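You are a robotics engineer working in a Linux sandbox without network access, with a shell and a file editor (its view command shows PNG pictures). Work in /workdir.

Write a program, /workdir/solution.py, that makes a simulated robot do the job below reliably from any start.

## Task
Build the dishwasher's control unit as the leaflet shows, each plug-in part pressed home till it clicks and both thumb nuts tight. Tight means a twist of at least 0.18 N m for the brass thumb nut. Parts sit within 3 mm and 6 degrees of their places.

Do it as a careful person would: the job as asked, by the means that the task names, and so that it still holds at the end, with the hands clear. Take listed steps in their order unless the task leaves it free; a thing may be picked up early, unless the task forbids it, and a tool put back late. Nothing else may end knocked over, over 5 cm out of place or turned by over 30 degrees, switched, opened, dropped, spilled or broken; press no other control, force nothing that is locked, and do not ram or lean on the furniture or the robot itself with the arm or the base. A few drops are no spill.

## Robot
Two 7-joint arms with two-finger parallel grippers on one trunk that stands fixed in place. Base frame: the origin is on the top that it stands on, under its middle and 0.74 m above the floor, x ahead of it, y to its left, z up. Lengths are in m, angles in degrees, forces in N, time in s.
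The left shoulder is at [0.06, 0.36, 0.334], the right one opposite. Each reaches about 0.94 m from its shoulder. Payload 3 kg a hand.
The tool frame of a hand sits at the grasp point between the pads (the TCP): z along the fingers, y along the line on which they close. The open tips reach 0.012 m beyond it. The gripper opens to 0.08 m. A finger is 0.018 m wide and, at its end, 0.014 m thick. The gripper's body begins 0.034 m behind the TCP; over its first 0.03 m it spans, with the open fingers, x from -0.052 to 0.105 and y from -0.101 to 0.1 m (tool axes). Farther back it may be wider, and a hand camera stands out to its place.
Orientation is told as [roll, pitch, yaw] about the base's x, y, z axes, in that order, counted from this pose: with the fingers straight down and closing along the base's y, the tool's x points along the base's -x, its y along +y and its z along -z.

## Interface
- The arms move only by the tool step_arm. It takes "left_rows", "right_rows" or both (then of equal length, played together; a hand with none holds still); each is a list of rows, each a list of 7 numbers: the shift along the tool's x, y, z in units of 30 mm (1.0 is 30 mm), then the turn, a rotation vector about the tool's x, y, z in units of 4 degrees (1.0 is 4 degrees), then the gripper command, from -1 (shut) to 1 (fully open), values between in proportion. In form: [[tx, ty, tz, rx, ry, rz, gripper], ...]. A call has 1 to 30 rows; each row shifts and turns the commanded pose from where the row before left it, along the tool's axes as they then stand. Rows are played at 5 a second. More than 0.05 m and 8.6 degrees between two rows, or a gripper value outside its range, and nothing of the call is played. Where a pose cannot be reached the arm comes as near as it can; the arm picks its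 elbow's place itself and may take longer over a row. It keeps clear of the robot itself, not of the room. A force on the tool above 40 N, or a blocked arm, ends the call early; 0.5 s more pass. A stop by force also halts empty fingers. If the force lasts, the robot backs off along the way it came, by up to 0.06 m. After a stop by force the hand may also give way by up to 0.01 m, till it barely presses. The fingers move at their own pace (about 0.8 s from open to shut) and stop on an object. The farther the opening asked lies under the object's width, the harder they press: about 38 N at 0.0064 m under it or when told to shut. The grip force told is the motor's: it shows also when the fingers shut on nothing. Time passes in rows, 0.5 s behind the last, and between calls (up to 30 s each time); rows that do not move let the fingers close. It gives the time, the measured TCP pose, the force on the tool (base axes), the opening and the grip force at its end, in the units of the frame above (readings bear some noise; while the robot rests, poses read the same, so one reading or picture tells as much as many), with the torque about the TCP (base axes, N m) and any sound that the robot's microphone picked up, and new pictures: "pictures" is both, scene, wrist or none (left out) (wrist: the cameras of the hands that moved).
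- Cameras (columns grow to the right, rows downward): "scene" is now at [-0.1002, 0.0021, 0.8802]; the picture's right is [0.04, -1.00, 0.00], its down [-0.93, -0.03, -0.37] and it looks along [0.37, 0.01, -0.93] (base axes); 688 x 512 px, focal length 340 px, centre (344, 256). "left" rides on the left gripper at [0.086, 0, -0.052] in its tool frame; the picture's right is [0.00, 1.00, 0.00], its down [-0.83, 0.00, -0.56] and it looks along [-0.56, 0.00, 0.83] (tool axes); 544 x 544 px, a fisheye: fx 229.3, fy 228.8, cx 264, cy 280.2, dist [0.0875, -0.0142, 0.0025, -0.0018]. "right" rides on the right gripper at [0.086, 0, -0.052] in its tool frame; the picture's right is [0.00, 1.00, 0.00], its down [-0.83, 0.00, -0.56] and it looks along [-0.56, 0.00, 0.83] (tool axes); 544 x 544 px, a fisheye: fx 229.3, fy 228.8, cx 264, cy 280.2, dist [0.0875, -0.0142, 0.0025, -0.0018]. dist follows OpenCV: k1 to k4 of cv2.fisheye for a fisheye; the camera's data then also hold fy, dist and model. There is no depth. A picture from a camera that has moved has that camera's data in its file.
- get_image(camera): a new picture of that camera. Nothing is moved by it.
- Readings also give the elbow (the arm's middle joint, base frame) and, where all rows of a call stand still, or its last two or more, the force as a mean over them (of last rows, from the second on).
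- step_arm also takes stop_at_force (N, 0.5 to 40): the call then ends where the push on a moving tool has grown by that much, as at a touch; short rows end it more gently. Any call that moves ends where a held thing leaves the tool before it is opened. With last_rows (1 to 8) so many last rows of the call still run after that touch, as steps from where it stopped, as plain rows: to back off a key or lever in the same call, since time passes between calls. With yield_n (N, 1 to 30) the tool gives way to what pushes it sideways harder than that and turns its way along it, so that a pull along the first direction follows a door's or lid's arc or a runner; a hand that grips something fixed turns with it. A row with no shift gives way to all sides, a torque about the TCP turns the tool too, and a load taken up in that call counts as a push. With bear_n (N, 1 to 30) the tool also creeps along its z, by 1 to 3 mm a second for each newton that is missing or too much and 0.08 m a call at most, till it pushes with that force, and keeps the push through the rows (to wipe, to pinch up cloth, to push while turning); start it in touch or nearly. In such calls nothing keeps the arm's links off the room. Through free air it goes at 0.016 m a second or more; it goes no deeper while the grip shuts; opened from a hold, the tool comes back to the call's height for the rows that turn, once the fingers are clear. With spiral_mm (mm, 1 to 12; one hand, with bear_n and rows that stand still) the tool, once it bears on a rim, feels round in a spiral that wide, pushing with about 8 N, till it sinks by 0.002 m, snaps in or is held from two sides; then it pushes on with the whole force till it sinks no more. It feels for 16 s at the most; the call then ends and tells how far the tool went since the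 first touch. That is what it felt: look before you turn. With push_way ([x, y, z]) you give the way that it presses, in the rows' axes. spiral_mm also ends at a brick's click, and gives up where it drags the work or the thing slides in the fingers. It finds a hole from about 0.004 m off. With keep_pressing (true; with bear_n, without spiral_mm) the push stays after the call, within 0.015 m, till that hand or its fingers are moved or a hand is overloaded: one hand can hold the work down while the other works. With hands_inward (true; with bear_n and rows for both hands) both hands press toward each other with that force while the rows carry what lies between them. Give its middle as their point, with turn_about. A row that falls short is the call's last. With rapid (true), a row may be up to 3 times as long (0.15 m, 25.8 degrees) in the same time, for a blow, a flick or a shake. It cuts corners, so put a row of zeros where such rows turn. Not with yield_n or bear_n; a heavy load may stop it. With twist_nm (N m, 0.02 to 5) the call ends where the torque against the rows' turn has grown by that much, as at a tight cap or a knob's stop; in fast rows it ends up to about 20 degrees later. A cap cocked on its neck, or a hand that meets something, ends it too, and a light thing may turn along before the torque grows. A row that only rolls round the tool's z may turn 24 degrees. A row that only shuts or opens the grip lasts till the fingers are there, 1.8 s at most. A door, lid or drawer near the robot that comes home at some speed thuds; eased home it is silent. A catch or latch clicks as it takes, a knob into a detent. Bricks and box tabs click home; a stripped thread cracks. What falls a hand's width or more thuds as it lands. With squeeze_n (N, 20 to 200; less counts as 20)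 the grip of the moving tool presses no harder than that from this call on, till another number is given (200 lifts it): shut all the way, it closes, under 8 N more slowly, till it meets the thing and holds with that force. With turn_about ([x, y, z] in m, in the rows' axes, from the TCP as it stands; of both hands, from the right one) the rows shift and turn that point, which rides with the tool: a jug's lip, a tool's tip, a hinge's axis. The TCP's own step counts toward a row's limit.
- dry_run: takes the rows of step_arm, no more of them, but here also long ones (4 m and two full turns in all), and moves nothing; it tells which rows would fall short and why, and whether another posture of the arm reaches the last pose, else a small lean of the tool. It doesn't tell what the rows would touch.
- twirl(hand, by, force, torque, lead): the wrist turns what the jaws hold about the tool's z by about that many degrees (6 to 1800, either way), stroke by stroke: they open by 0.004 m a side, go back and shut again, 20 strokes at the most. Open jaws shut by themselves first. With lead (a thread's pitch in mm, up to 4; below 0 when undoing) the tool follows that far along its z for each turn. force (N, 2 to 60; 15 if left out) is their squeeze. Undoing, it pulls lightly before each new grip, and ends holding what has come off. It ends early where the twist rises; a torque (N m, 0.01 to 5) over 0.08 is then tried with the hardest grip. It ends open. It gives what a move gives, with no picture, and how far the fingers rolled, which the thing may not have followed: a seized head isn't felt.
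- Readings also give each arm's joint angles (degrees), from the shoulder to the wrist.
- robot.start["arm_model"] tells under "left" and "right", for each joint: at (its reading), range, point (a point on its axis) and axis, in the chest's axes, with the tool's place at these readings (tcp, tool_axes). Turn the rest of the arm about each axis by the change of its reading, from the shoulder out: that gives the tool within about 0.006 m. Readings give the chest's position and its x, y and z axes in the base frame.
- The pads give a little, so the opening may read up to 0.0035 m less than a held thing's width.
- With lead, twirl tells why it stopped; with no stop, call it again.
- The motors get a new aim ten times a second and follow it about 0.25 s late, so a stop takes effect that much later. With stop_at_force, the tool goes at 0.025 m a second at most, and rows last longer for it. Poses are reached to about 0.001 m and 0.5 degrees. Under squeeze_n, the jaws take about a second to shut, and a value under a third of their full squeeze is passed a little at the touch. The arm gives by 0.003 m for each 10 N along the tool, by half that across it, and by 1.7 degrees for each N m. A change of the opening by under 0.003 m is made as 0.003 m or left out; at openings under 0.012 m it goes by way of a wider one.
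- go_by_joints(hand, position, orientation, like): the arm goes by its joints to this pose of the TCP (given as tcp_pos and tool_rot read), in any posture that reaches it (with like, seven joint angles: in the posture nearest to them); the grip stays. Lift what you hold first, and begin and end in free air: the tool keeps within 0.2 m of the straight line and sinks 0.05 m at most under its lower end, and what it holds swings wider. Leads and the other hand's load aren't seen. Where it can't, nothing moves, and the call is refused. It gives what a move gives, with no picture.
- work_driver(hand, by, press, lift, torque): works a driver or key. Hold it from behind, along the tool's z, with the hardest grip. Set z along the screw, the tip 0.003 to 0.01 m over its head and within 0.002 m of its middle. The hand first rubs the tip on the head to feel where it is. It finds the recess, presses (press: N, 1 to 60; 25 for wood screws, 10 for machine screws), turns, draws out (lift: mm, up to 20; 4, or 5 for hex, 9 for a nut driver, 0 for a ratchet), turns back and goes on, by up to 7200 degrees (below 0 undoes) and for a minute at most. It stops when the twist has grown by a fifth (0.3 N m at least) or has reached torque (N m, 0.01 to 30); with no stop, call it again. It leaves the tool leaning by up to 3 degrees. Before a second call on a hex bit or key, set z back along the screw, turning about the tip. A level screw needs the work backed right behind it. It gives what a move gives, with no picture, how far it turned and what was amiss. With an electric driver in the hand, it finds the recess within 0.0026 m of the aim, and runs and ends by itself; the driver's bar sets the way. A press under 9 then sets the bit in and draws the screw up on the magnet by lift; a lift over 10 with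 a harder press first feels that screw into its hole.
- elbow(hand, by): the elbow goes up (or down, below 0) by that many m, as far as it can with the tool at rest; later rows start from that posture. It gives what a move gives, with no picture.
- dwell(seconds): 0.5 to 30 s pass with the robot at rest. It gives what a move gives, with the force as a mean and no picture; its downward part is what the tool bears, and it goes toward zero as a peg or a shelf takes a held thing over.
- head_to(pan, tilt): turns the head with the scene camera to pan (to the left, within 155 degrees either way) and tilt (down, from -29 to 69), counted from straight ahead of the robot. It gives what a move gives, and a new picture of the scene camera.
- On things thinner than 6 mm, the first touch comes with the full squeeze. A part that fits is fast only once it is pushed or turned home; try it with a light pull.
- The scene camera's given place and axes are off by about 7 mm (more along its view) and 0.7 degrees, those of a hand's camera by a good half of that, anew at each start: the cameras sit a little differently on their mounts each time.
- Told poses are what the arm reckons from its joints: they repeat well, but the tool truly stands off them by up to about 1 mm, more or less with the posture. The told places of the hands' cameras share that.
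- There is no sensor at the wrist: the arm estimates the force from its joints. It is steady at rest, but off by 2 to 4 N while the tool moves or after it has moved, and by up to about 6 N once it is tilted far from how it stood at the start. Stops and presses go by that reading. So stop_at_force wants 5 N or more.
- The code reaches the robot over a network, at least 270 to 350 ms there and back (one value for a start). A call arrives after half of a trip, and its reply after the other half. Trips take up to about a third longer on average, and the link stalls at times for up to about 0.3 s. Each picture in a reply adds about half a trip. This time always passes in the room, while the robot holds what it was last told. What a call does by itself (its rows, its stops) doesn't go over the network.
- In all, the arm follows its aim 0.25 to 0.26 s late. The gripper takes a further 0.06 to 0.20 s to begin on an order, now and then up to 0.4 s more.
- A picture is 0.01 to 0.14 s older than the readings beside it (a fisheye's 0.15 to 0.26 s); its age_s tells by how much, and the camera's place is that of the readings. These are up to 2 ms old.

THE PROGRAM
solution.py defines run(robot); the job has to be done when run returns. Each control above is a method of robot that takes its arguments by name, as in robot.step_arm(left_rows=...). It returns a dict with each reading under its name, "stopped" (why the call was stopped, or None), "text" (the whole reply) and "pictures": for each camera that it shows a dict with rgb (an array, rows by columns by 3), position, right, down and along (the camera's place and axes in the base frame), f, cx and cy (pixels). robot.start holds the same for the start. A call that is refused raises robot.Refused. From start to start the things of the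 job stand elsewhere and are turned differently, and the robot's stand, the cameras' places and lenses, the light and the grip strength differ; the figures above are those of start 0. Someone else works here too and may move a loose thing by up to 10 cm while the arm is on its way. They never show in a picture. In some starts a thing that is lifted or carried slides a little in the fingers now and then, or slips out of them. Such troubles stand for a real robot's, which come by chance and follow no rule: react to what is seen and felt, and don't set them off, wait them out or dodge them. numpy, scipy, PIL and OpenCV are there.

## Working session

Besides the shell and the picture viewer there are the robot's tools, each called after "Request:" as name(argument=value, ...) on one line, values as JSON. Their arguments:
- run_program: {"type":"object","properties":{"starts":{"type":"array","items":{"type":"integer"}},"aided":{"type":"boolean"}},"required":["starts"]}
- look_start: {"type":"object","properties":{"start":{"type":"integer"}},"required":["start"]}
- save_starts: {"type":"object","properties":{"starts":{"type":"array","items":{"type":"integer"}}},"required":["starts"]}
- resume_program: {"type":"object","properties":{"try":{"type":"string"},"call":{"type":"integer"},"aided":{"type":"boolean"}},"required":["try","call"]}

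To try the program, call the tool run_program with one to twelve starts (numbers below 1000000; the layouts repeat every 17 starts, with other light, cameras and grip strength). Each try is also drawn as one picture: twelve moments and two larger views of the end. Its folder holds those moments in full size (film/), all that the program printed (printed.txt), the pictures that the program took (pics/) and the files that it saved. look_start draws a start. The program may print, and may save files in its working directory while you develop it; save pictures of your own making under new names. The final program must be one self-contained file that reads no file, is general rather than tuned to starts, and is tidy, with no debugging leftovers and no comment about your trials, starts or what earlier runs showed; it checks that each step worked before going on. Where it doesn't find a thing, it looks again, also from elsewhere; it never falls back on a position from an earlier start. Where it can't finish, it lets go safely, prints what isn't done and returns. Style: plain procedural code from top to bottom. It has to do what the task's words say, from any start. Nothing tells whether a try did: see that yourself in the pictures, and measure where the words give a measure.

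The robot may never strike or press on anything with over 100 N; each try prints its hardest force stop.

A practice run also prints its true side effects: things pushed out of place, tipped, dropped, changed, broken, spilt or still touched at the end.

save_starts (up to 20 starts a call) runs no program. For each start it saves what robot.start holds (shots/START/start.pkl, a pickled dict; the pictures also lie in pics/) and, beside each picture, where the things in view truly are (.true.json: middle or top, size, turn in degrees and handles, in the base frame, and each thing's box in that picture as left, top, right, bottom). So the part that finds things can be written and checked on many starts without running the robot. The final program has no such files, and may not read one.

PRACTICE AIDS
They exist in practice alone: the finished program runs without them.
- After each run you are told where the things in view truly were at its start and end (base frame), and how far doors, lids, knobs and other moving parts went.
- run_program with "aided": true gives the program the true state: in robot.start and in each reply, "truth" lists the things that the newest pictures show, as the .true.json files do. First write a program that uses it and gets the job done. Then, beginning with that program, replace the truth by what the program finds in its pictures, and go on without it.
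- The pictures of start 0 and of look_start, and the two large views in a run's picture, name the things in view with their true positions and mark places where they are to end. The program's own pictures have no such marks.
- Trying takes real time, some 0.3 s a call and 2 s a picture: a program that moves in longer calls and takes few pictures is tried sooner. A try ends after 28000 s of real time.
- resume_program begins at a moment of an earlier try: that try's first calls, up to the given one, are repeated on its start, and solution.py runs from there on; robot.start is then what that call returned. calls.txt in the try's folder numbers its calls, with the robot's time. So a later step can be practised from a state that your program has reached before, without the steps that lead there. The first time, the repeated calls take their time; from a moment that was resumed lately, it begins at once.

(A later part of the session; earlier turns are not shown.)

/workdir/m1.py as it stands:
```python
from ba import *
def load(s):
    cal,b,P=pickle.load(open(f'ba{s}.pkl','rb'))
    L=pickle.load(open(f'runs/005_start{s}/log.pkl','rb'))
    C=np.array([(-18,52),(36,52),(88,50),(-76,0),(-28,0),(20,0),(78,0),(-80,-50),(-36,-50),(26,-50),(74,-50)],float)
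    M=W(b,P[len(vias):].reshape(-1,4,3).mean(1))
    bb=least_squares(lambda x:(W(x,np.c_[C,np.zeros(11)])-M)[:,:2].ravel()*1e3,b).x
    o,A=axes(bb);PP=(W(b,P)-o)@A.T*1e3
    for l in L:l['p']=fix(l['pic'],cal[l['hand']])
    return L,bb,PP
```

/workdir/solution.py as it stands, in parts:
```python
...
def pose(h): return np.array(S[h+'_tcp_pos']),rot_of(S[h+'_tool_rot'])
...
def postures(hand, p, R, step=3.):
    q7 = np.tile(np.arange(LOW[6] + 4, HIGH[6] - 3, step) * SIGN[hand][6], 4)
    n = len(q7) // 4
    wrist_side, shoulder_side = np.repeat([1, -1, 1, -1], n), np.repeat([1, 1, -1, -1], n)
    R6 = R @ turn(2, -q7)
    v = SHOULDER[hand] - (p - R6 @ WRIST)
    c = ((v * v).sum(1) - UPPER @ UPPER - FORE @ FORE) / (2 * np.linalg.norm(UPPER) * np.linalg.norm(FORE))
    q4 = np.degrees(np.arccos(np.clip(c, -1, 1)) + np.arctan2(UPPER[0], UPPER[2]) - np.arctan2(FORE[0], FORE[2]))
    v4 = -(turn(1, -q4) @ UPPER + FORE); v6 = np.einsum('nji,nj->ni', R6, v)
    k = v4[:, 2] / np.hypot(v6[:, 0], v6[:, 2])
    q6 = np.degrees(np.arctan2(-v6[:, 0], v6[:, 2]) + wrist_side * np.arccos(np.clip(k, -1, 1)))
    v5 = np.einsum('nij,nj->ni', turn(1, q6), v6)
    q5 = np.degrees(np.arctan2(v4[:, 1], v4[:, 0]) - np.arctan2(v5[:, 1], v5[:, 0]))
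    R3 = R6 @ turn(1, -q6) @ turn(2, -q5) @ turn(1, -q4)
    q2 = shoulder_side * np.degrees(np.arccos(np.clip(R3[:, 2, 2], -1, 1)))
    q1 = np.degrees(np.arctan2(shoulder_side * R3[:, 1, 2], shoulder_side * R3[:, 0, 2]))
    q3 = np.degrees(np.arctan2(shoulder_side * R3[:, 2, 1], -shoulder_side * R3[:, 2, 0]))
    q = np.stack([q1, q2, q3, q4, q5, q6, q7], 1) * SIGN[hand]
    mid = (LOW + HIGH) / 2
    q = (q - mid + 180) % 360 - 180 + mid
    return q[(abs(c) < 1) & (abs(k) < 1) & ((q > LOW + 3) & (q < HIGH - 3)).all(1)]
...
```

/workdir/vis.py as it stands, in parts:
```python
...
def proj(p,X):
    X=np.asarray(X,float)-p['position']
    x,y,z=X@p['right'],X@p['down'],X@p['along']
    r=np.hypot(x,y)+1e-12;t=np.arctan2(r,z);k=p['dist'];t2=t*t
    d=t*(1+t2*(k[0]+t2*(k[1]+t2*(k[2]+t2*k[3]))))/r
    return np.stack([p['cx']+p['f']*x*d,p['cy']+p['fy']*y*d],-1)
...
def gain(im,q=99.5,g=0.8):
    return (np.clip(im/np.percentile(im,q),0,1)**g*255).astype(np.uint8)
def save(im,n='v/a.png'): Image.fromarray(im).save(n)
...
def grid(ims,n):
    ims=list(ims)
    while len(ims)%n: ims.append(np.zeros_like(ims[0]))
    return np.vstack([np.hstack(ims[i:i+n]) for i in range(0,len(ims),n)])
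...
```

View /workdir/v/a.png

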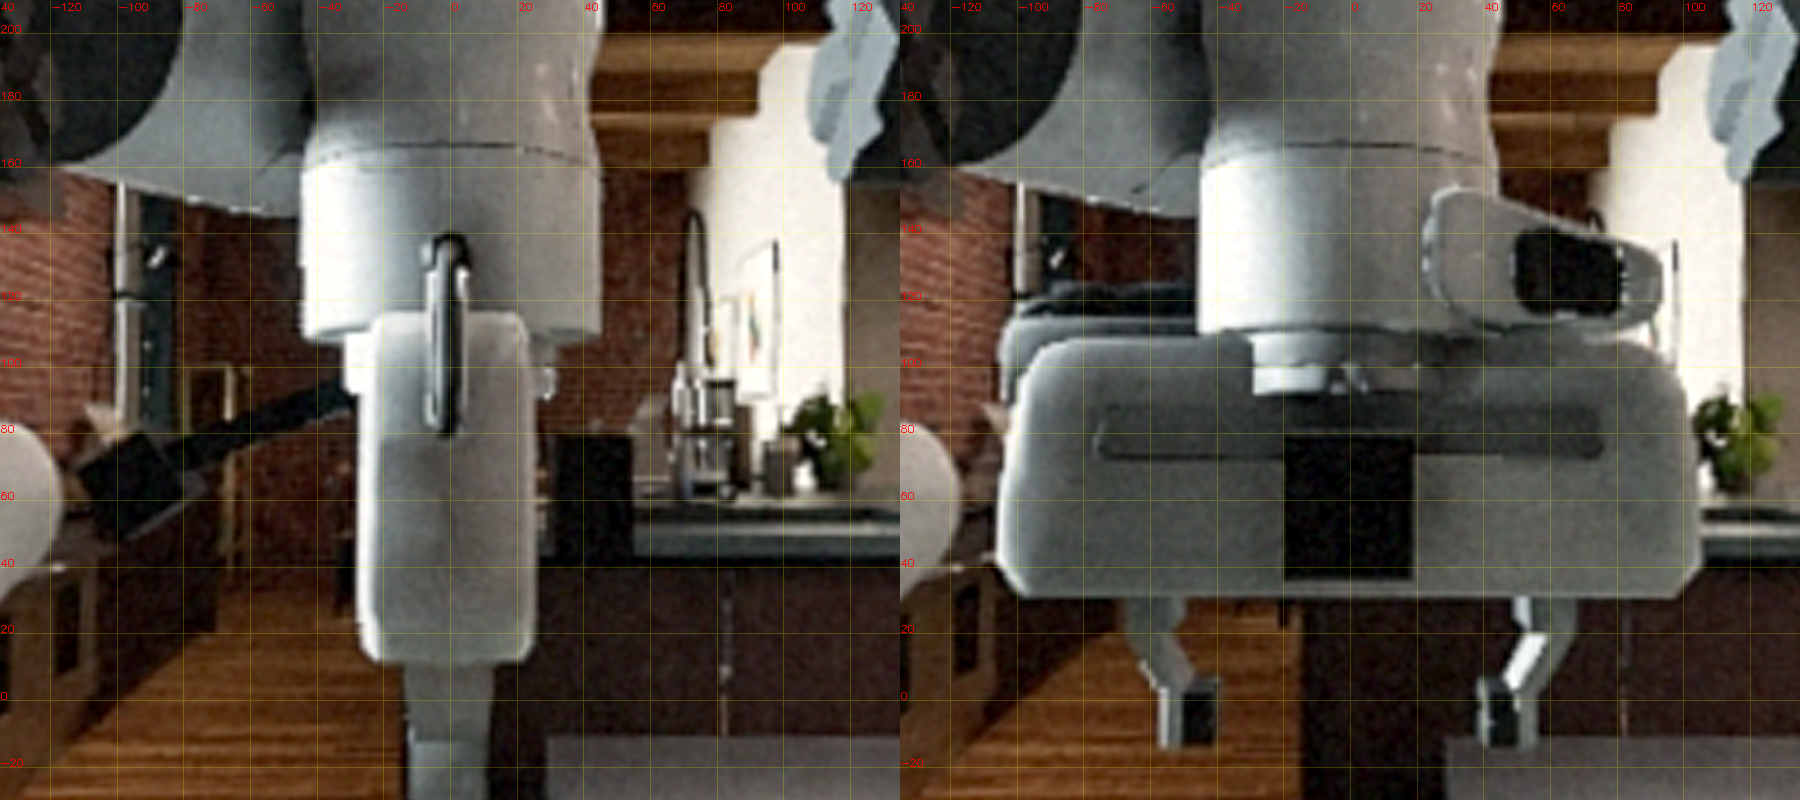

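View /workdir/v/b.png

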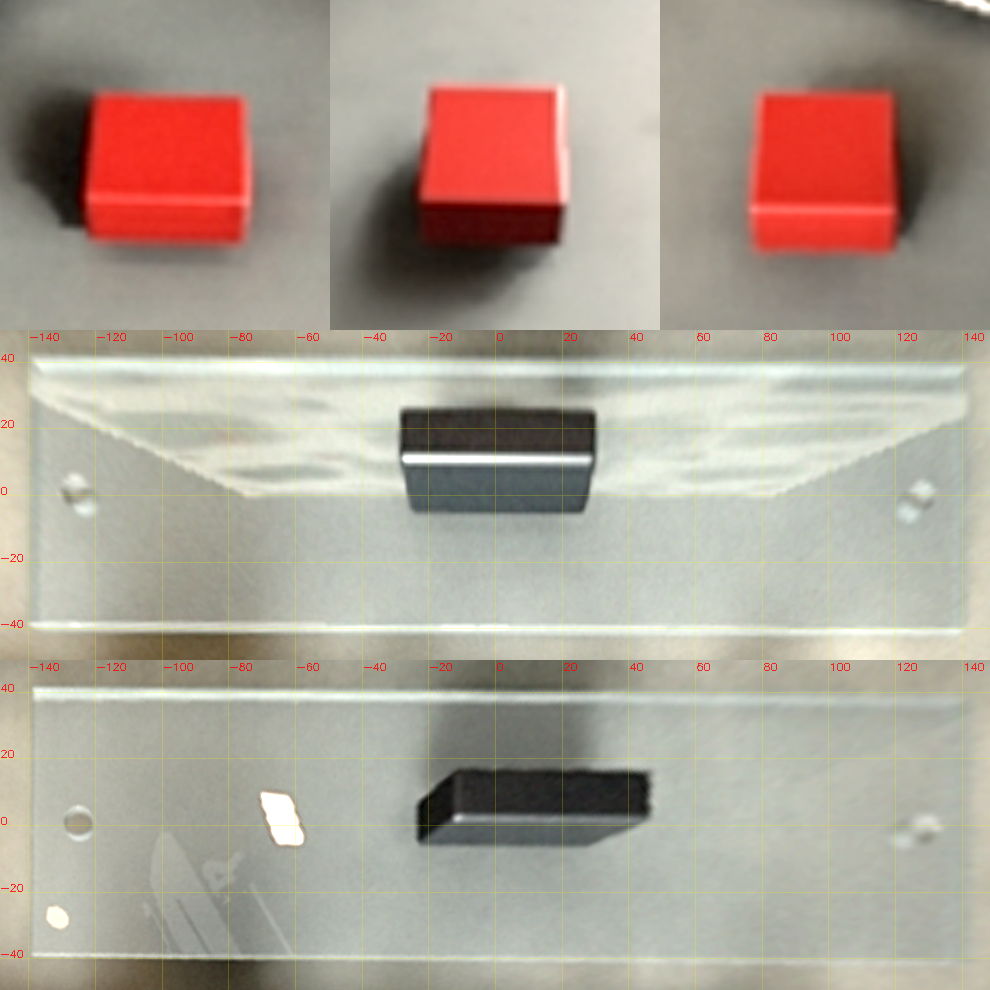

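View /workdir/v/c.png

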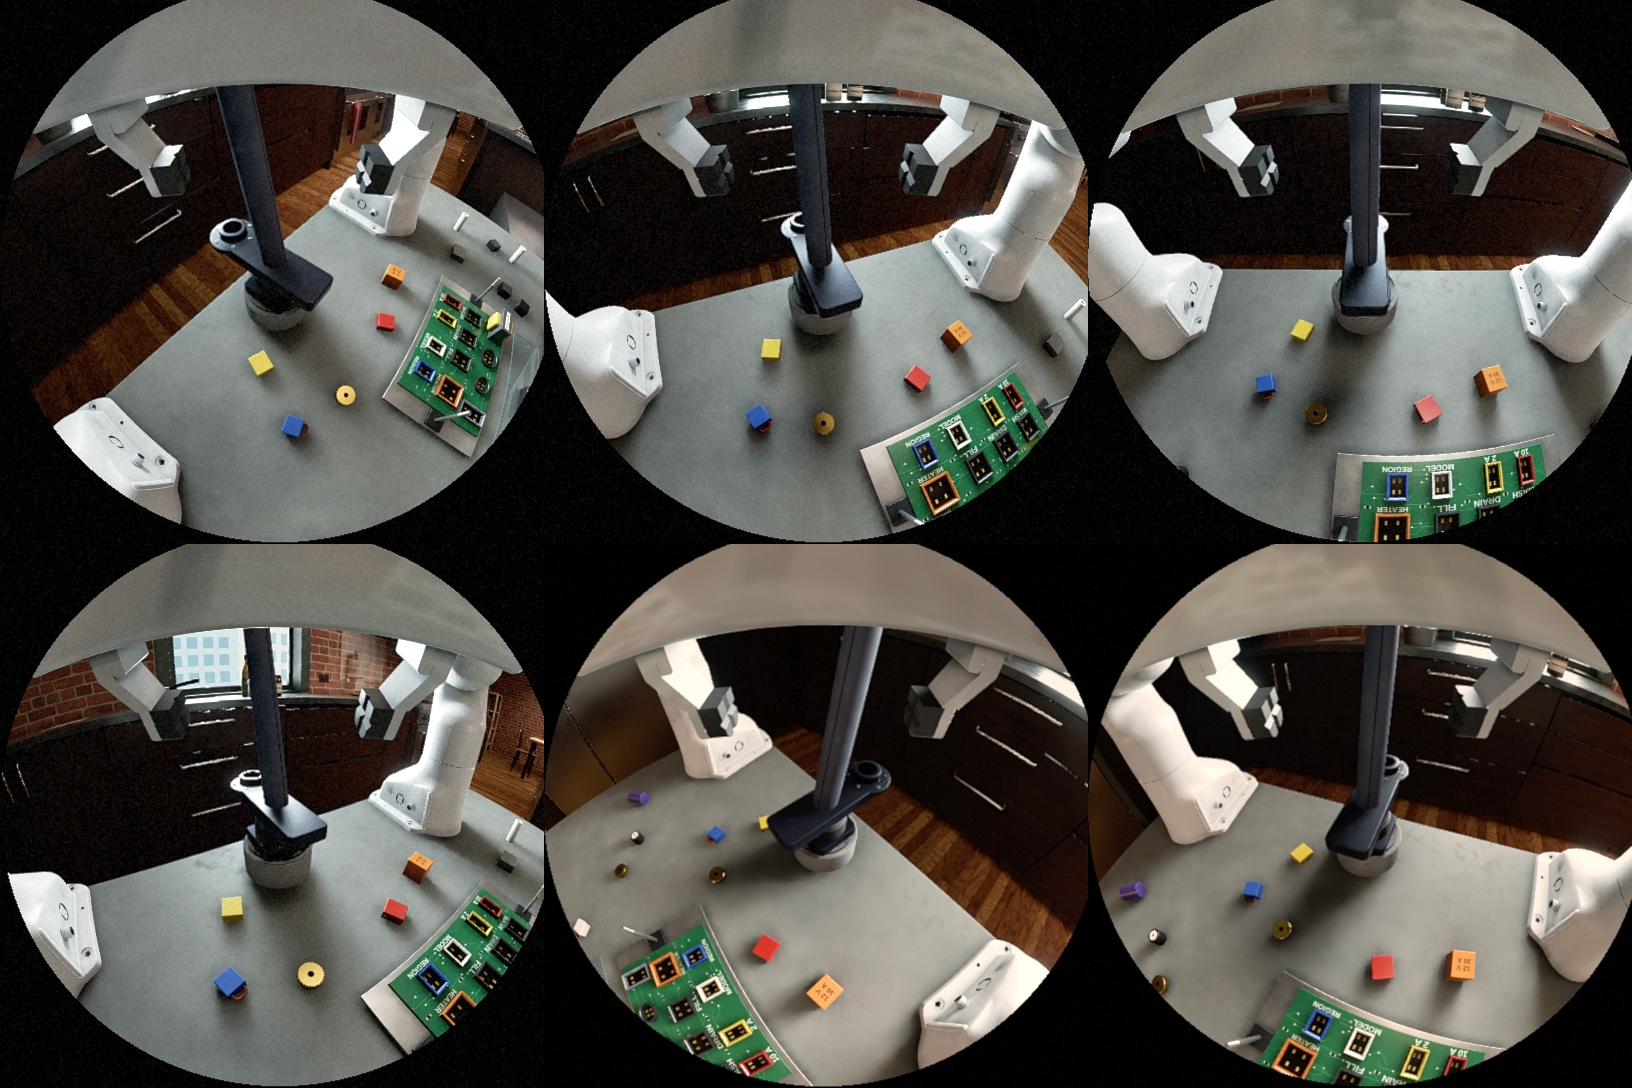

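```bash
cd /workdir; mkdir -p src
cat > src/10_geometry.py <<'E'
"""Builds the dishwasher's control unit: plug-in parts, spacers, splash guard and thumb nuts.

The hand cameras find the things by fitting their outlines. Each part is moved with grasps that a
collision model picks; parts that lie on a side are first stood up on the table.
Lengths are in m and angles in degrees. A pose is a place p and a rotation matrix R.
"""
import heapq
import itertools

import cv2
import numpy as np
from scipy.optimize import least_squares, linear_sum_assignment
from scipy.spatial.transform import Rotation

MM = 0.001
EYE = np.eye(3)
UP = np.array([0.0, 0.0, 1.0])
HANDS = ("left", "right")
OTHER = {"left": "right", "right": "left"}


# ---------------------------------------------------------------- geometry

def turn(axis, angle):
    """Rotation matrices about the x (0), y (1) or z (2) axis."""
    a = np.radians(np.asarray(angle, float))
    i, j = (axis + 1) % 3, (axis + 2) % 3
    m = np.zeros(a.shape + (3, 3))
    m[..., axis, axis] = 1
    m[..., i, i] = m[..., j, j] = np.cos(a)
    m[..., j, i], m[..., i, j] = np.sin(a), -np.sin(a)
    return m


def spin(vector):
    return Rotation.from_rotvec(vector, degrees=True).as_matrix()


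def spin_of(R):
    return Rotation.from_matrix(R).as_rotvec(degrees=True)


def norm(v):
    return np.sqrt(np.einsum("...i,...i->...", v, v))


def apply(R, v):
    return (R @ np.asarray(v, float)[..., None])[..., 0]


def heading(v):
    return np.degrees(np.arctan2(v[1], v[0]))


def lattice(*axes):
    return np.stack(np.meshgrid(*axes, indexing="ij"), -1).reshape(-1, len(axes))


def solid(centre, half=(0, 0, 0), radius=0.0, R=EYE):
    """A box with rounded surroundings, given in mm, as one row of 16 numbers."""
    return np.r_[np.multiply(centre, MM), np.multiply(half, MM), np.ravel(R), radius * MM]


def axes_of(solids):
    return solids[..., 6:15].reshape(solids.shape[:-1] + (3, 3))


def placed(solids, p, R):
    """The solids carried to one pose or to many."""
    p, R = np.asarray(p)[..., None, :], np.asarray(R)[..., None, :, :]
    centres = p + apply(R, solids[:, :3])
    out = np.array(np.broadcast_to(solids, centres.shape[:-1] + (16,)))
    out[..., :3] = centres
    out[..., 6:15] = (R @ axes_of(solids)).reshape(R.shape[:-3] + (-1, 9))
    return out


def in_frames(points, solids):
    """Each point in the frame of each solid: points by solids by 3."""
    A = axes_of(solids)
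    local = points @ A.transpose(1, 0, 2).reshape(3, -1)
    return local.reshape(len(points), -1, 3) - np.einsum("ni,nij->nj", solids[:, :3], A)


def distances(points, solids):
    """Distance from each point to each solid."""
    return norm(np.maximum(abs(in_frames(points, solids)) - solids[:, 3:6], 0)) - solids[:, 15]


def separation(a, b):
    """The widest gap along any separating axis of boxes that are paired row by row."""
    C = axes_of(a).transpose(0, 2, 1) @ axes_of(b)
    t = np.einsum("ni,nij->nj", b[:, :3] - a[:, :3], axes_of(a))
    ha, hb, D = a[:, 3:6], b[:, 3:6], abs(C)
    u, v = [1, 2, 0], [2, 0, 1]
    faces_a = abs(t) - ha - apply(D, hb)
    faces_b = abs(np.einsum("ni,nij->nj", t, C)) - hb - np.einsum("ni,nij->nj", ha, D)
    edges = (abs(t[:, v, None] * C[:, u] - t[:, u, None] * C[:, v]) - ha[:, u, None] * D[:, v]
             - ha[:, v, None] * D[:, u] - hb[:, None, u] * D[:, :, v] - hb[:, None, v] * D[:, :, u] - 1e-5)
    edges /= np.sqrt(np.maximum(1 - C * C, 1e-6))
    return np.maximum(np.maximum(faces_a, faces_b).max(1), edges.max((1, 2))) - a[:, 15] - b[:, 15]


def clearance(movers, fixed):
    """The least gap between each set of moving solids and the fixed ones; exact only when small."""
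    a = movers.reshape(-1, 16)
    size = norm(a[:, 3:6])
    gaps = distances(a[:, :3], fixed) - (size + a[:, 15])[:, None]
    i, j = np.nonzero((gaps < 0.03) & (size > 0)[:, None])
    if len(i):
        b = fixed[j]
        local = np.einsum("ni,nij->nj", b[:, :3] - a[i, :3], axes_of(a[i]))
        from_b = norm(np.maximum(abs(local) - a[i, 3:6], 0)) - norm(b[:, 3:6]) - a[i, 15] - b[:, 15]
        gaps[i, j] = np.maximum(gaps[i, j], np.maximum(from_b, separation(a[i], b)))
    return gaps.min(1).reshape(movers.shape[:-1]).min(-1)


def hidden(eye, points, solids):
    """Which points lie behind or in one of the solids, seen from the eye."""
    start = in_frames(eye[None], solids)
    way = in_frames(points, solids) - start
    way[abs(way) < 1e-9] = 1e-9
    half = solids[:, 3:6] + 0.85 * solids[:, 15:]
    t0, t1 = (-half - start) / way, (half - start) / way
    enter, leave = np.minimum(t0, t1).max(2), np.maximum(t0, t1).min(2)
    return ((enter < leave) & (enter > 0) & (enter < 1)).any(1)


E
cat > src/20_robot.py <<'E'
# ---------------------------------------------------------------- the robot's shape and kinematics

SHOULDER = {"left": np.array([0.06, 0.36, 0.334]), "right": np.array([0.06, -0.36, 0.334])}
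SIGN = {"left": np.array([-1.0, 1, -1, 1, -1, 1, -1]), "right": np.ones(7)}
LOW = np.array([-164.0, -99, -164, 6, -164, -33, -209])
HIGH = np.array([164.0, 99, 164, 174, 164, 179, 119])
UPPER_ARM = np.array([0.0825, 0, 0.316])
FOREARM = np.array([-0.0825, 0, 0.384])
WRIST = np.array([-0.088, 0, 0.207])
DOWNWARD = np.diag([-1.0, 1.0, -1.0])
CAMERA_AT = np.array([0.0865, 0, -0.052])
CAMERA_DIP = 55.7
FULL_OPENING = 0.08

# Balls round the links, by the joint that carries them.
LINKS = {
    0: [solid((0, -72, 0), radius=62), solid((0, -35, -70), radius=58)],
    1: [solid((0, 72, 0), radius=62), solid((0, 30, 70), radius=60), solid((0, 0, 150), radius=62)],
    2: [solid((-75, 5, -85), radius=62), solid((0, 58, 0), radius=60)],
    3: [solid((0, -58, 0), radius=60), solid((-70, -5, 75), radius=62)],
    4: [solid((0, 0, -235), radius=60), solid((0, 50, -165), radius=46), solid((0, 82, -90), radius=42),
        solid((0, 78, 0), radius=58)],
    5: [solid((0, 8, 0), radius=56), solid((-88, 0, -22), radius=58), solid((-88, 0, 35), radius=50)],
    6: [solid((0, 0, -125), radius=50), solid((-42, 42, -125), radius=32)],
}
LINKS = {joint: np.array(balls) for joint, balls in LINKS.items()}
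PALM = np.array([
    solid((0, 0, -55), (18, 100, 20), 2.5), solid((0, 0, -85), (22, 97, 17), 2.5),
    solid((0, 0, -97), (31, 31, 9), 2), solid((-36, 0, -62), (16, 18, 16), 2),
    solid((93, 0, -64), (12, 15, 12), 2.5, turn(1, 34)), solid((56, 0, -81), (30, 5, 4), 2, turn(1, -22))])
STAND = np.array(
    [solid((0, 0, 40), (32, 32, 32), 10), solid((-3, 0, 97), (88, 20, 13), 6),
     solid((-72, 0, 500), (13, 13, 400), 8, turn(1, -11))]
    + [part for y in (360, -360) for part in (
        [solid((-5, y, 45), (70, 72, 30), 20), solid((60, y, 20), radius=76), solid((60, y, 75), radius=74)]
        + [solid((60, y, z), radius=63) for z in (135, 185, 235)])])
TABLE = np.array([solid((0, 0, -500), (3000, 3000, 500))])


def tool(yaw, tilt=0.0):
    """The tool pointing down, turned by yaw; a positive tilt raises its camera side."""
    return turn(2, yaw) @ turn(1, tilt) @ DOWNWARD


def fingers(opening):
    """The fingers' solids in the tool frame."""
    y = opening / MM / 2
    return np.array([part for s in (-1, 1) for part in (
        solid((0, s * (y + 7.3), 3), (8.8, 7.3, 9), 0.3),
        solid((0, s * (y + 17), -12), (9, 3, 10), 0.5, turn(0, s * 33)),
        solid((0, s * (y + 17), -28), (10, 9, 8), 0.5))])


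def frames(hand, joints):
    """Place and rotation of each link; the last is the tool's pose."""
    q = np.asarray(joints, float) * SIGN[hand]
    R = [turn(2, q[..., 0])]
    for i in range(1, 7):
        R.append(R[-1] @ turn(1 if i % 2 else 2, q[..., i]))
    shoulder = np.broadcast_to(SHOULDER[hand], q.shape[:-1] + (3,))
    elbow = shoulder + R[2] @ UPPER_ARM
    wrist = elbow + R[3] @ FOREARM
    return list(zip((shoulder, shoulder, elbow, elbow, wrist, wrist, wrist + R[5] @ WRIST), R))


def arm_solids(hand, joints, first=0):
    poses = frames(hand, joints)
    return np.concatenate([placed(LINKS[i], *poses[i]) for i in range(first, 7)], -2)


def postures(hand, p, R):
    """All joint angles that give this tool pose, in small steps of the last joint."""
    q7 = np.tile(np.arange(LOW[6] + 5, HIGH[6] - 4, 2.0) * SIGN[hand][6], 4)
    wrist_side, shoulder_side = np.repeat([[1, -1, 1, -1], [1, 1, -1, -1]], len(q7) // 4, 1)
    R6 = R @ turn(2, -q7)
    v = SHOULDER[hand] - p + R6 @ WRIST
    c = (norm(v) ** 2 - UPPER_ARM @ UPPER_ARM - FOREARM @ FOREARM) / (2 * norm(UPPER_ARM) * norm(FOREARM))
    q4 = np.degrees(np.arccos(np.clip(c, -1, 1))) + heading(UPPER_ARM[::-2]) - heading(FOREARM[::-2])
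    v4, v6 = -(turn(1, -q4) @ UPPER_ARM + FOREARM), np.einsum("nji,nj->ni", R6, v)
    k = v4[:, 2] / np.hypot(v6[:, 0], v6[:, 2])
    q6 = np.degrees(np.arctan2(-v6[:, 0], v6[:, 2]) + wrist_side * np.arccos(np.clip(k, -1, 1)))
    q5 = heading(v4.T) - heading(apply(turn(1, q6), v6).T)
    R3 = R6 @ turn(1, -q6) @ turn(2, -q5) @ turn(1, -q4)
    q1 = heading(shoulder_side * R3[:, :, 2].T)
    q2 = shoulder_side * np.degrees(np.arccos(np.clip(R3[:, 2, 2], -1, 1)))
    q3 = heading(shoulder_side * np.array([-R3[:, 2, 0], R3[:, 2, 1]]))
    middle = (LOW + HIGH) / 2
    q = (np.stack([q1, q2, q3, q4, q5, q6, q7], 1) * SIGN[hand] - middle + 180) % 360 - 180 + middle
    return q[(abs(c) < 1) & (abs(k) < 1) & ((q > LOW + 4) & (q < HIGH - 4)).all(1) & (q[:, 3] > 42)]


def strain(q):
    """How awkward postures are: near a joint's limit, twisted or stretched."""
    room = np.minimum(q - LOW, HIGH - q) / [1, 1, 1, 0.6, 1, 1, 1]
    return ((np.maximum(25 - room, 0) ** 2).sum(-1) / 80 + (q[..., 2] / 70) ** 2 + (q[..., 4] / 80) ** 2
            + (q[..., 0] / 130) ** 2 + (np.maximum(75 - q[..., 3], 0) / 20) ** 2)


E
cat > dev_draw.py <<'E'
from vis import *
def pj(p,X):
    if 'dist' in p: return proj(p,X)
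    X=np.asarray(X)-p['position'];return np.stack([p['cx']+p['f']*(X@p['right'])/(X@p['along']),p['cy']+p['f']*(X@p['down'])/(X@p['along'])],-1)
def draw(im,p,solids,s=1,col=(255,255,0)):
    for b in solids:
        c,h,R,r=b[:3],b[3:6],b[6:15].reshape(3,3),b[15]
        if (c-p['position'])@p['along']<0.02: continue
        if h.max()==0:
            d=c-p['position'];d/=np.linalg.norm(d);u=np.cross(d,[0.1,0.2,1]);u/=np.linalg.norm(u);v=np.cross(d,u);t=np.linspace(0,6.283,30)[:,None]
            Ls=[c+r*(np.cos(t)*u+np.sin(t)*v)]
        else:
            Ls=[]
            for a in range(3):
                for i in(-1,1):
                    for j in(-1,1):
                        X=np.zeros((9,3));X[:,a]=np.linspace(-1,1,9);X[:,(a+1)%3]=i;X[:,(a+2)%3]=j;Ls.append(c+(X*(h+r))@R.T)
        for X in Ls:
            if ((X-p['position'])@p['along']).min()<0.005: continue
            cv2.polylines(im,[(((pj(p,X)+.5)*s-.5)*16).astype(np.int32)],False,col,1,cv2.LINE_AA,4)
    return im
def big(p,s=2): return np.ascontiguousarray(gain(cv2.resize(p['rgb'],None,fx=s,fy=s,interpolation=cv2.INTER_CUBIC)))
E
cat src/10*.py src/20*.py > /tmp/core.py; python3 - <<'E'
exec(open('/tmp/core.py').read())
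from dev_draw import *
import m1
L,b,P=m1.load(0)
ims=[]
for i in (20,40,23):
    ims.append(draw(big(L[i]['p'],1.2),L[i]['p'],STAND,1.2)[::-1,::-1])
l=L[49];q=l['S']['left_joint angles'];p,R=frames('left',q)[6]
ims.append(draw(big(l['p'],1.2),l['p'],np.r_[placed(np.r_[PALM,fingers(.08)],p,R),arm_solids('left',q),STAND],1.2)[::-1,::-1])
for s in (13,11):
    d=pickle.load(open(f'shots/{s}/start.pkl','rb'));p=d['pictures']['scene']
    im=draw(big(p,1.2),p,np.r_[arm_solids('left',d['left_joint angles']),arm_solids('right',d['right_joint angles']),STAND],1.2)
    o=np.zeros_like(ims[0]);x=0 if s==13 else 825-653;o[:614]=im[:614,x:x+653];ims.append(o)
save(grid(ims,3))
E
```

```text
(no output)
```

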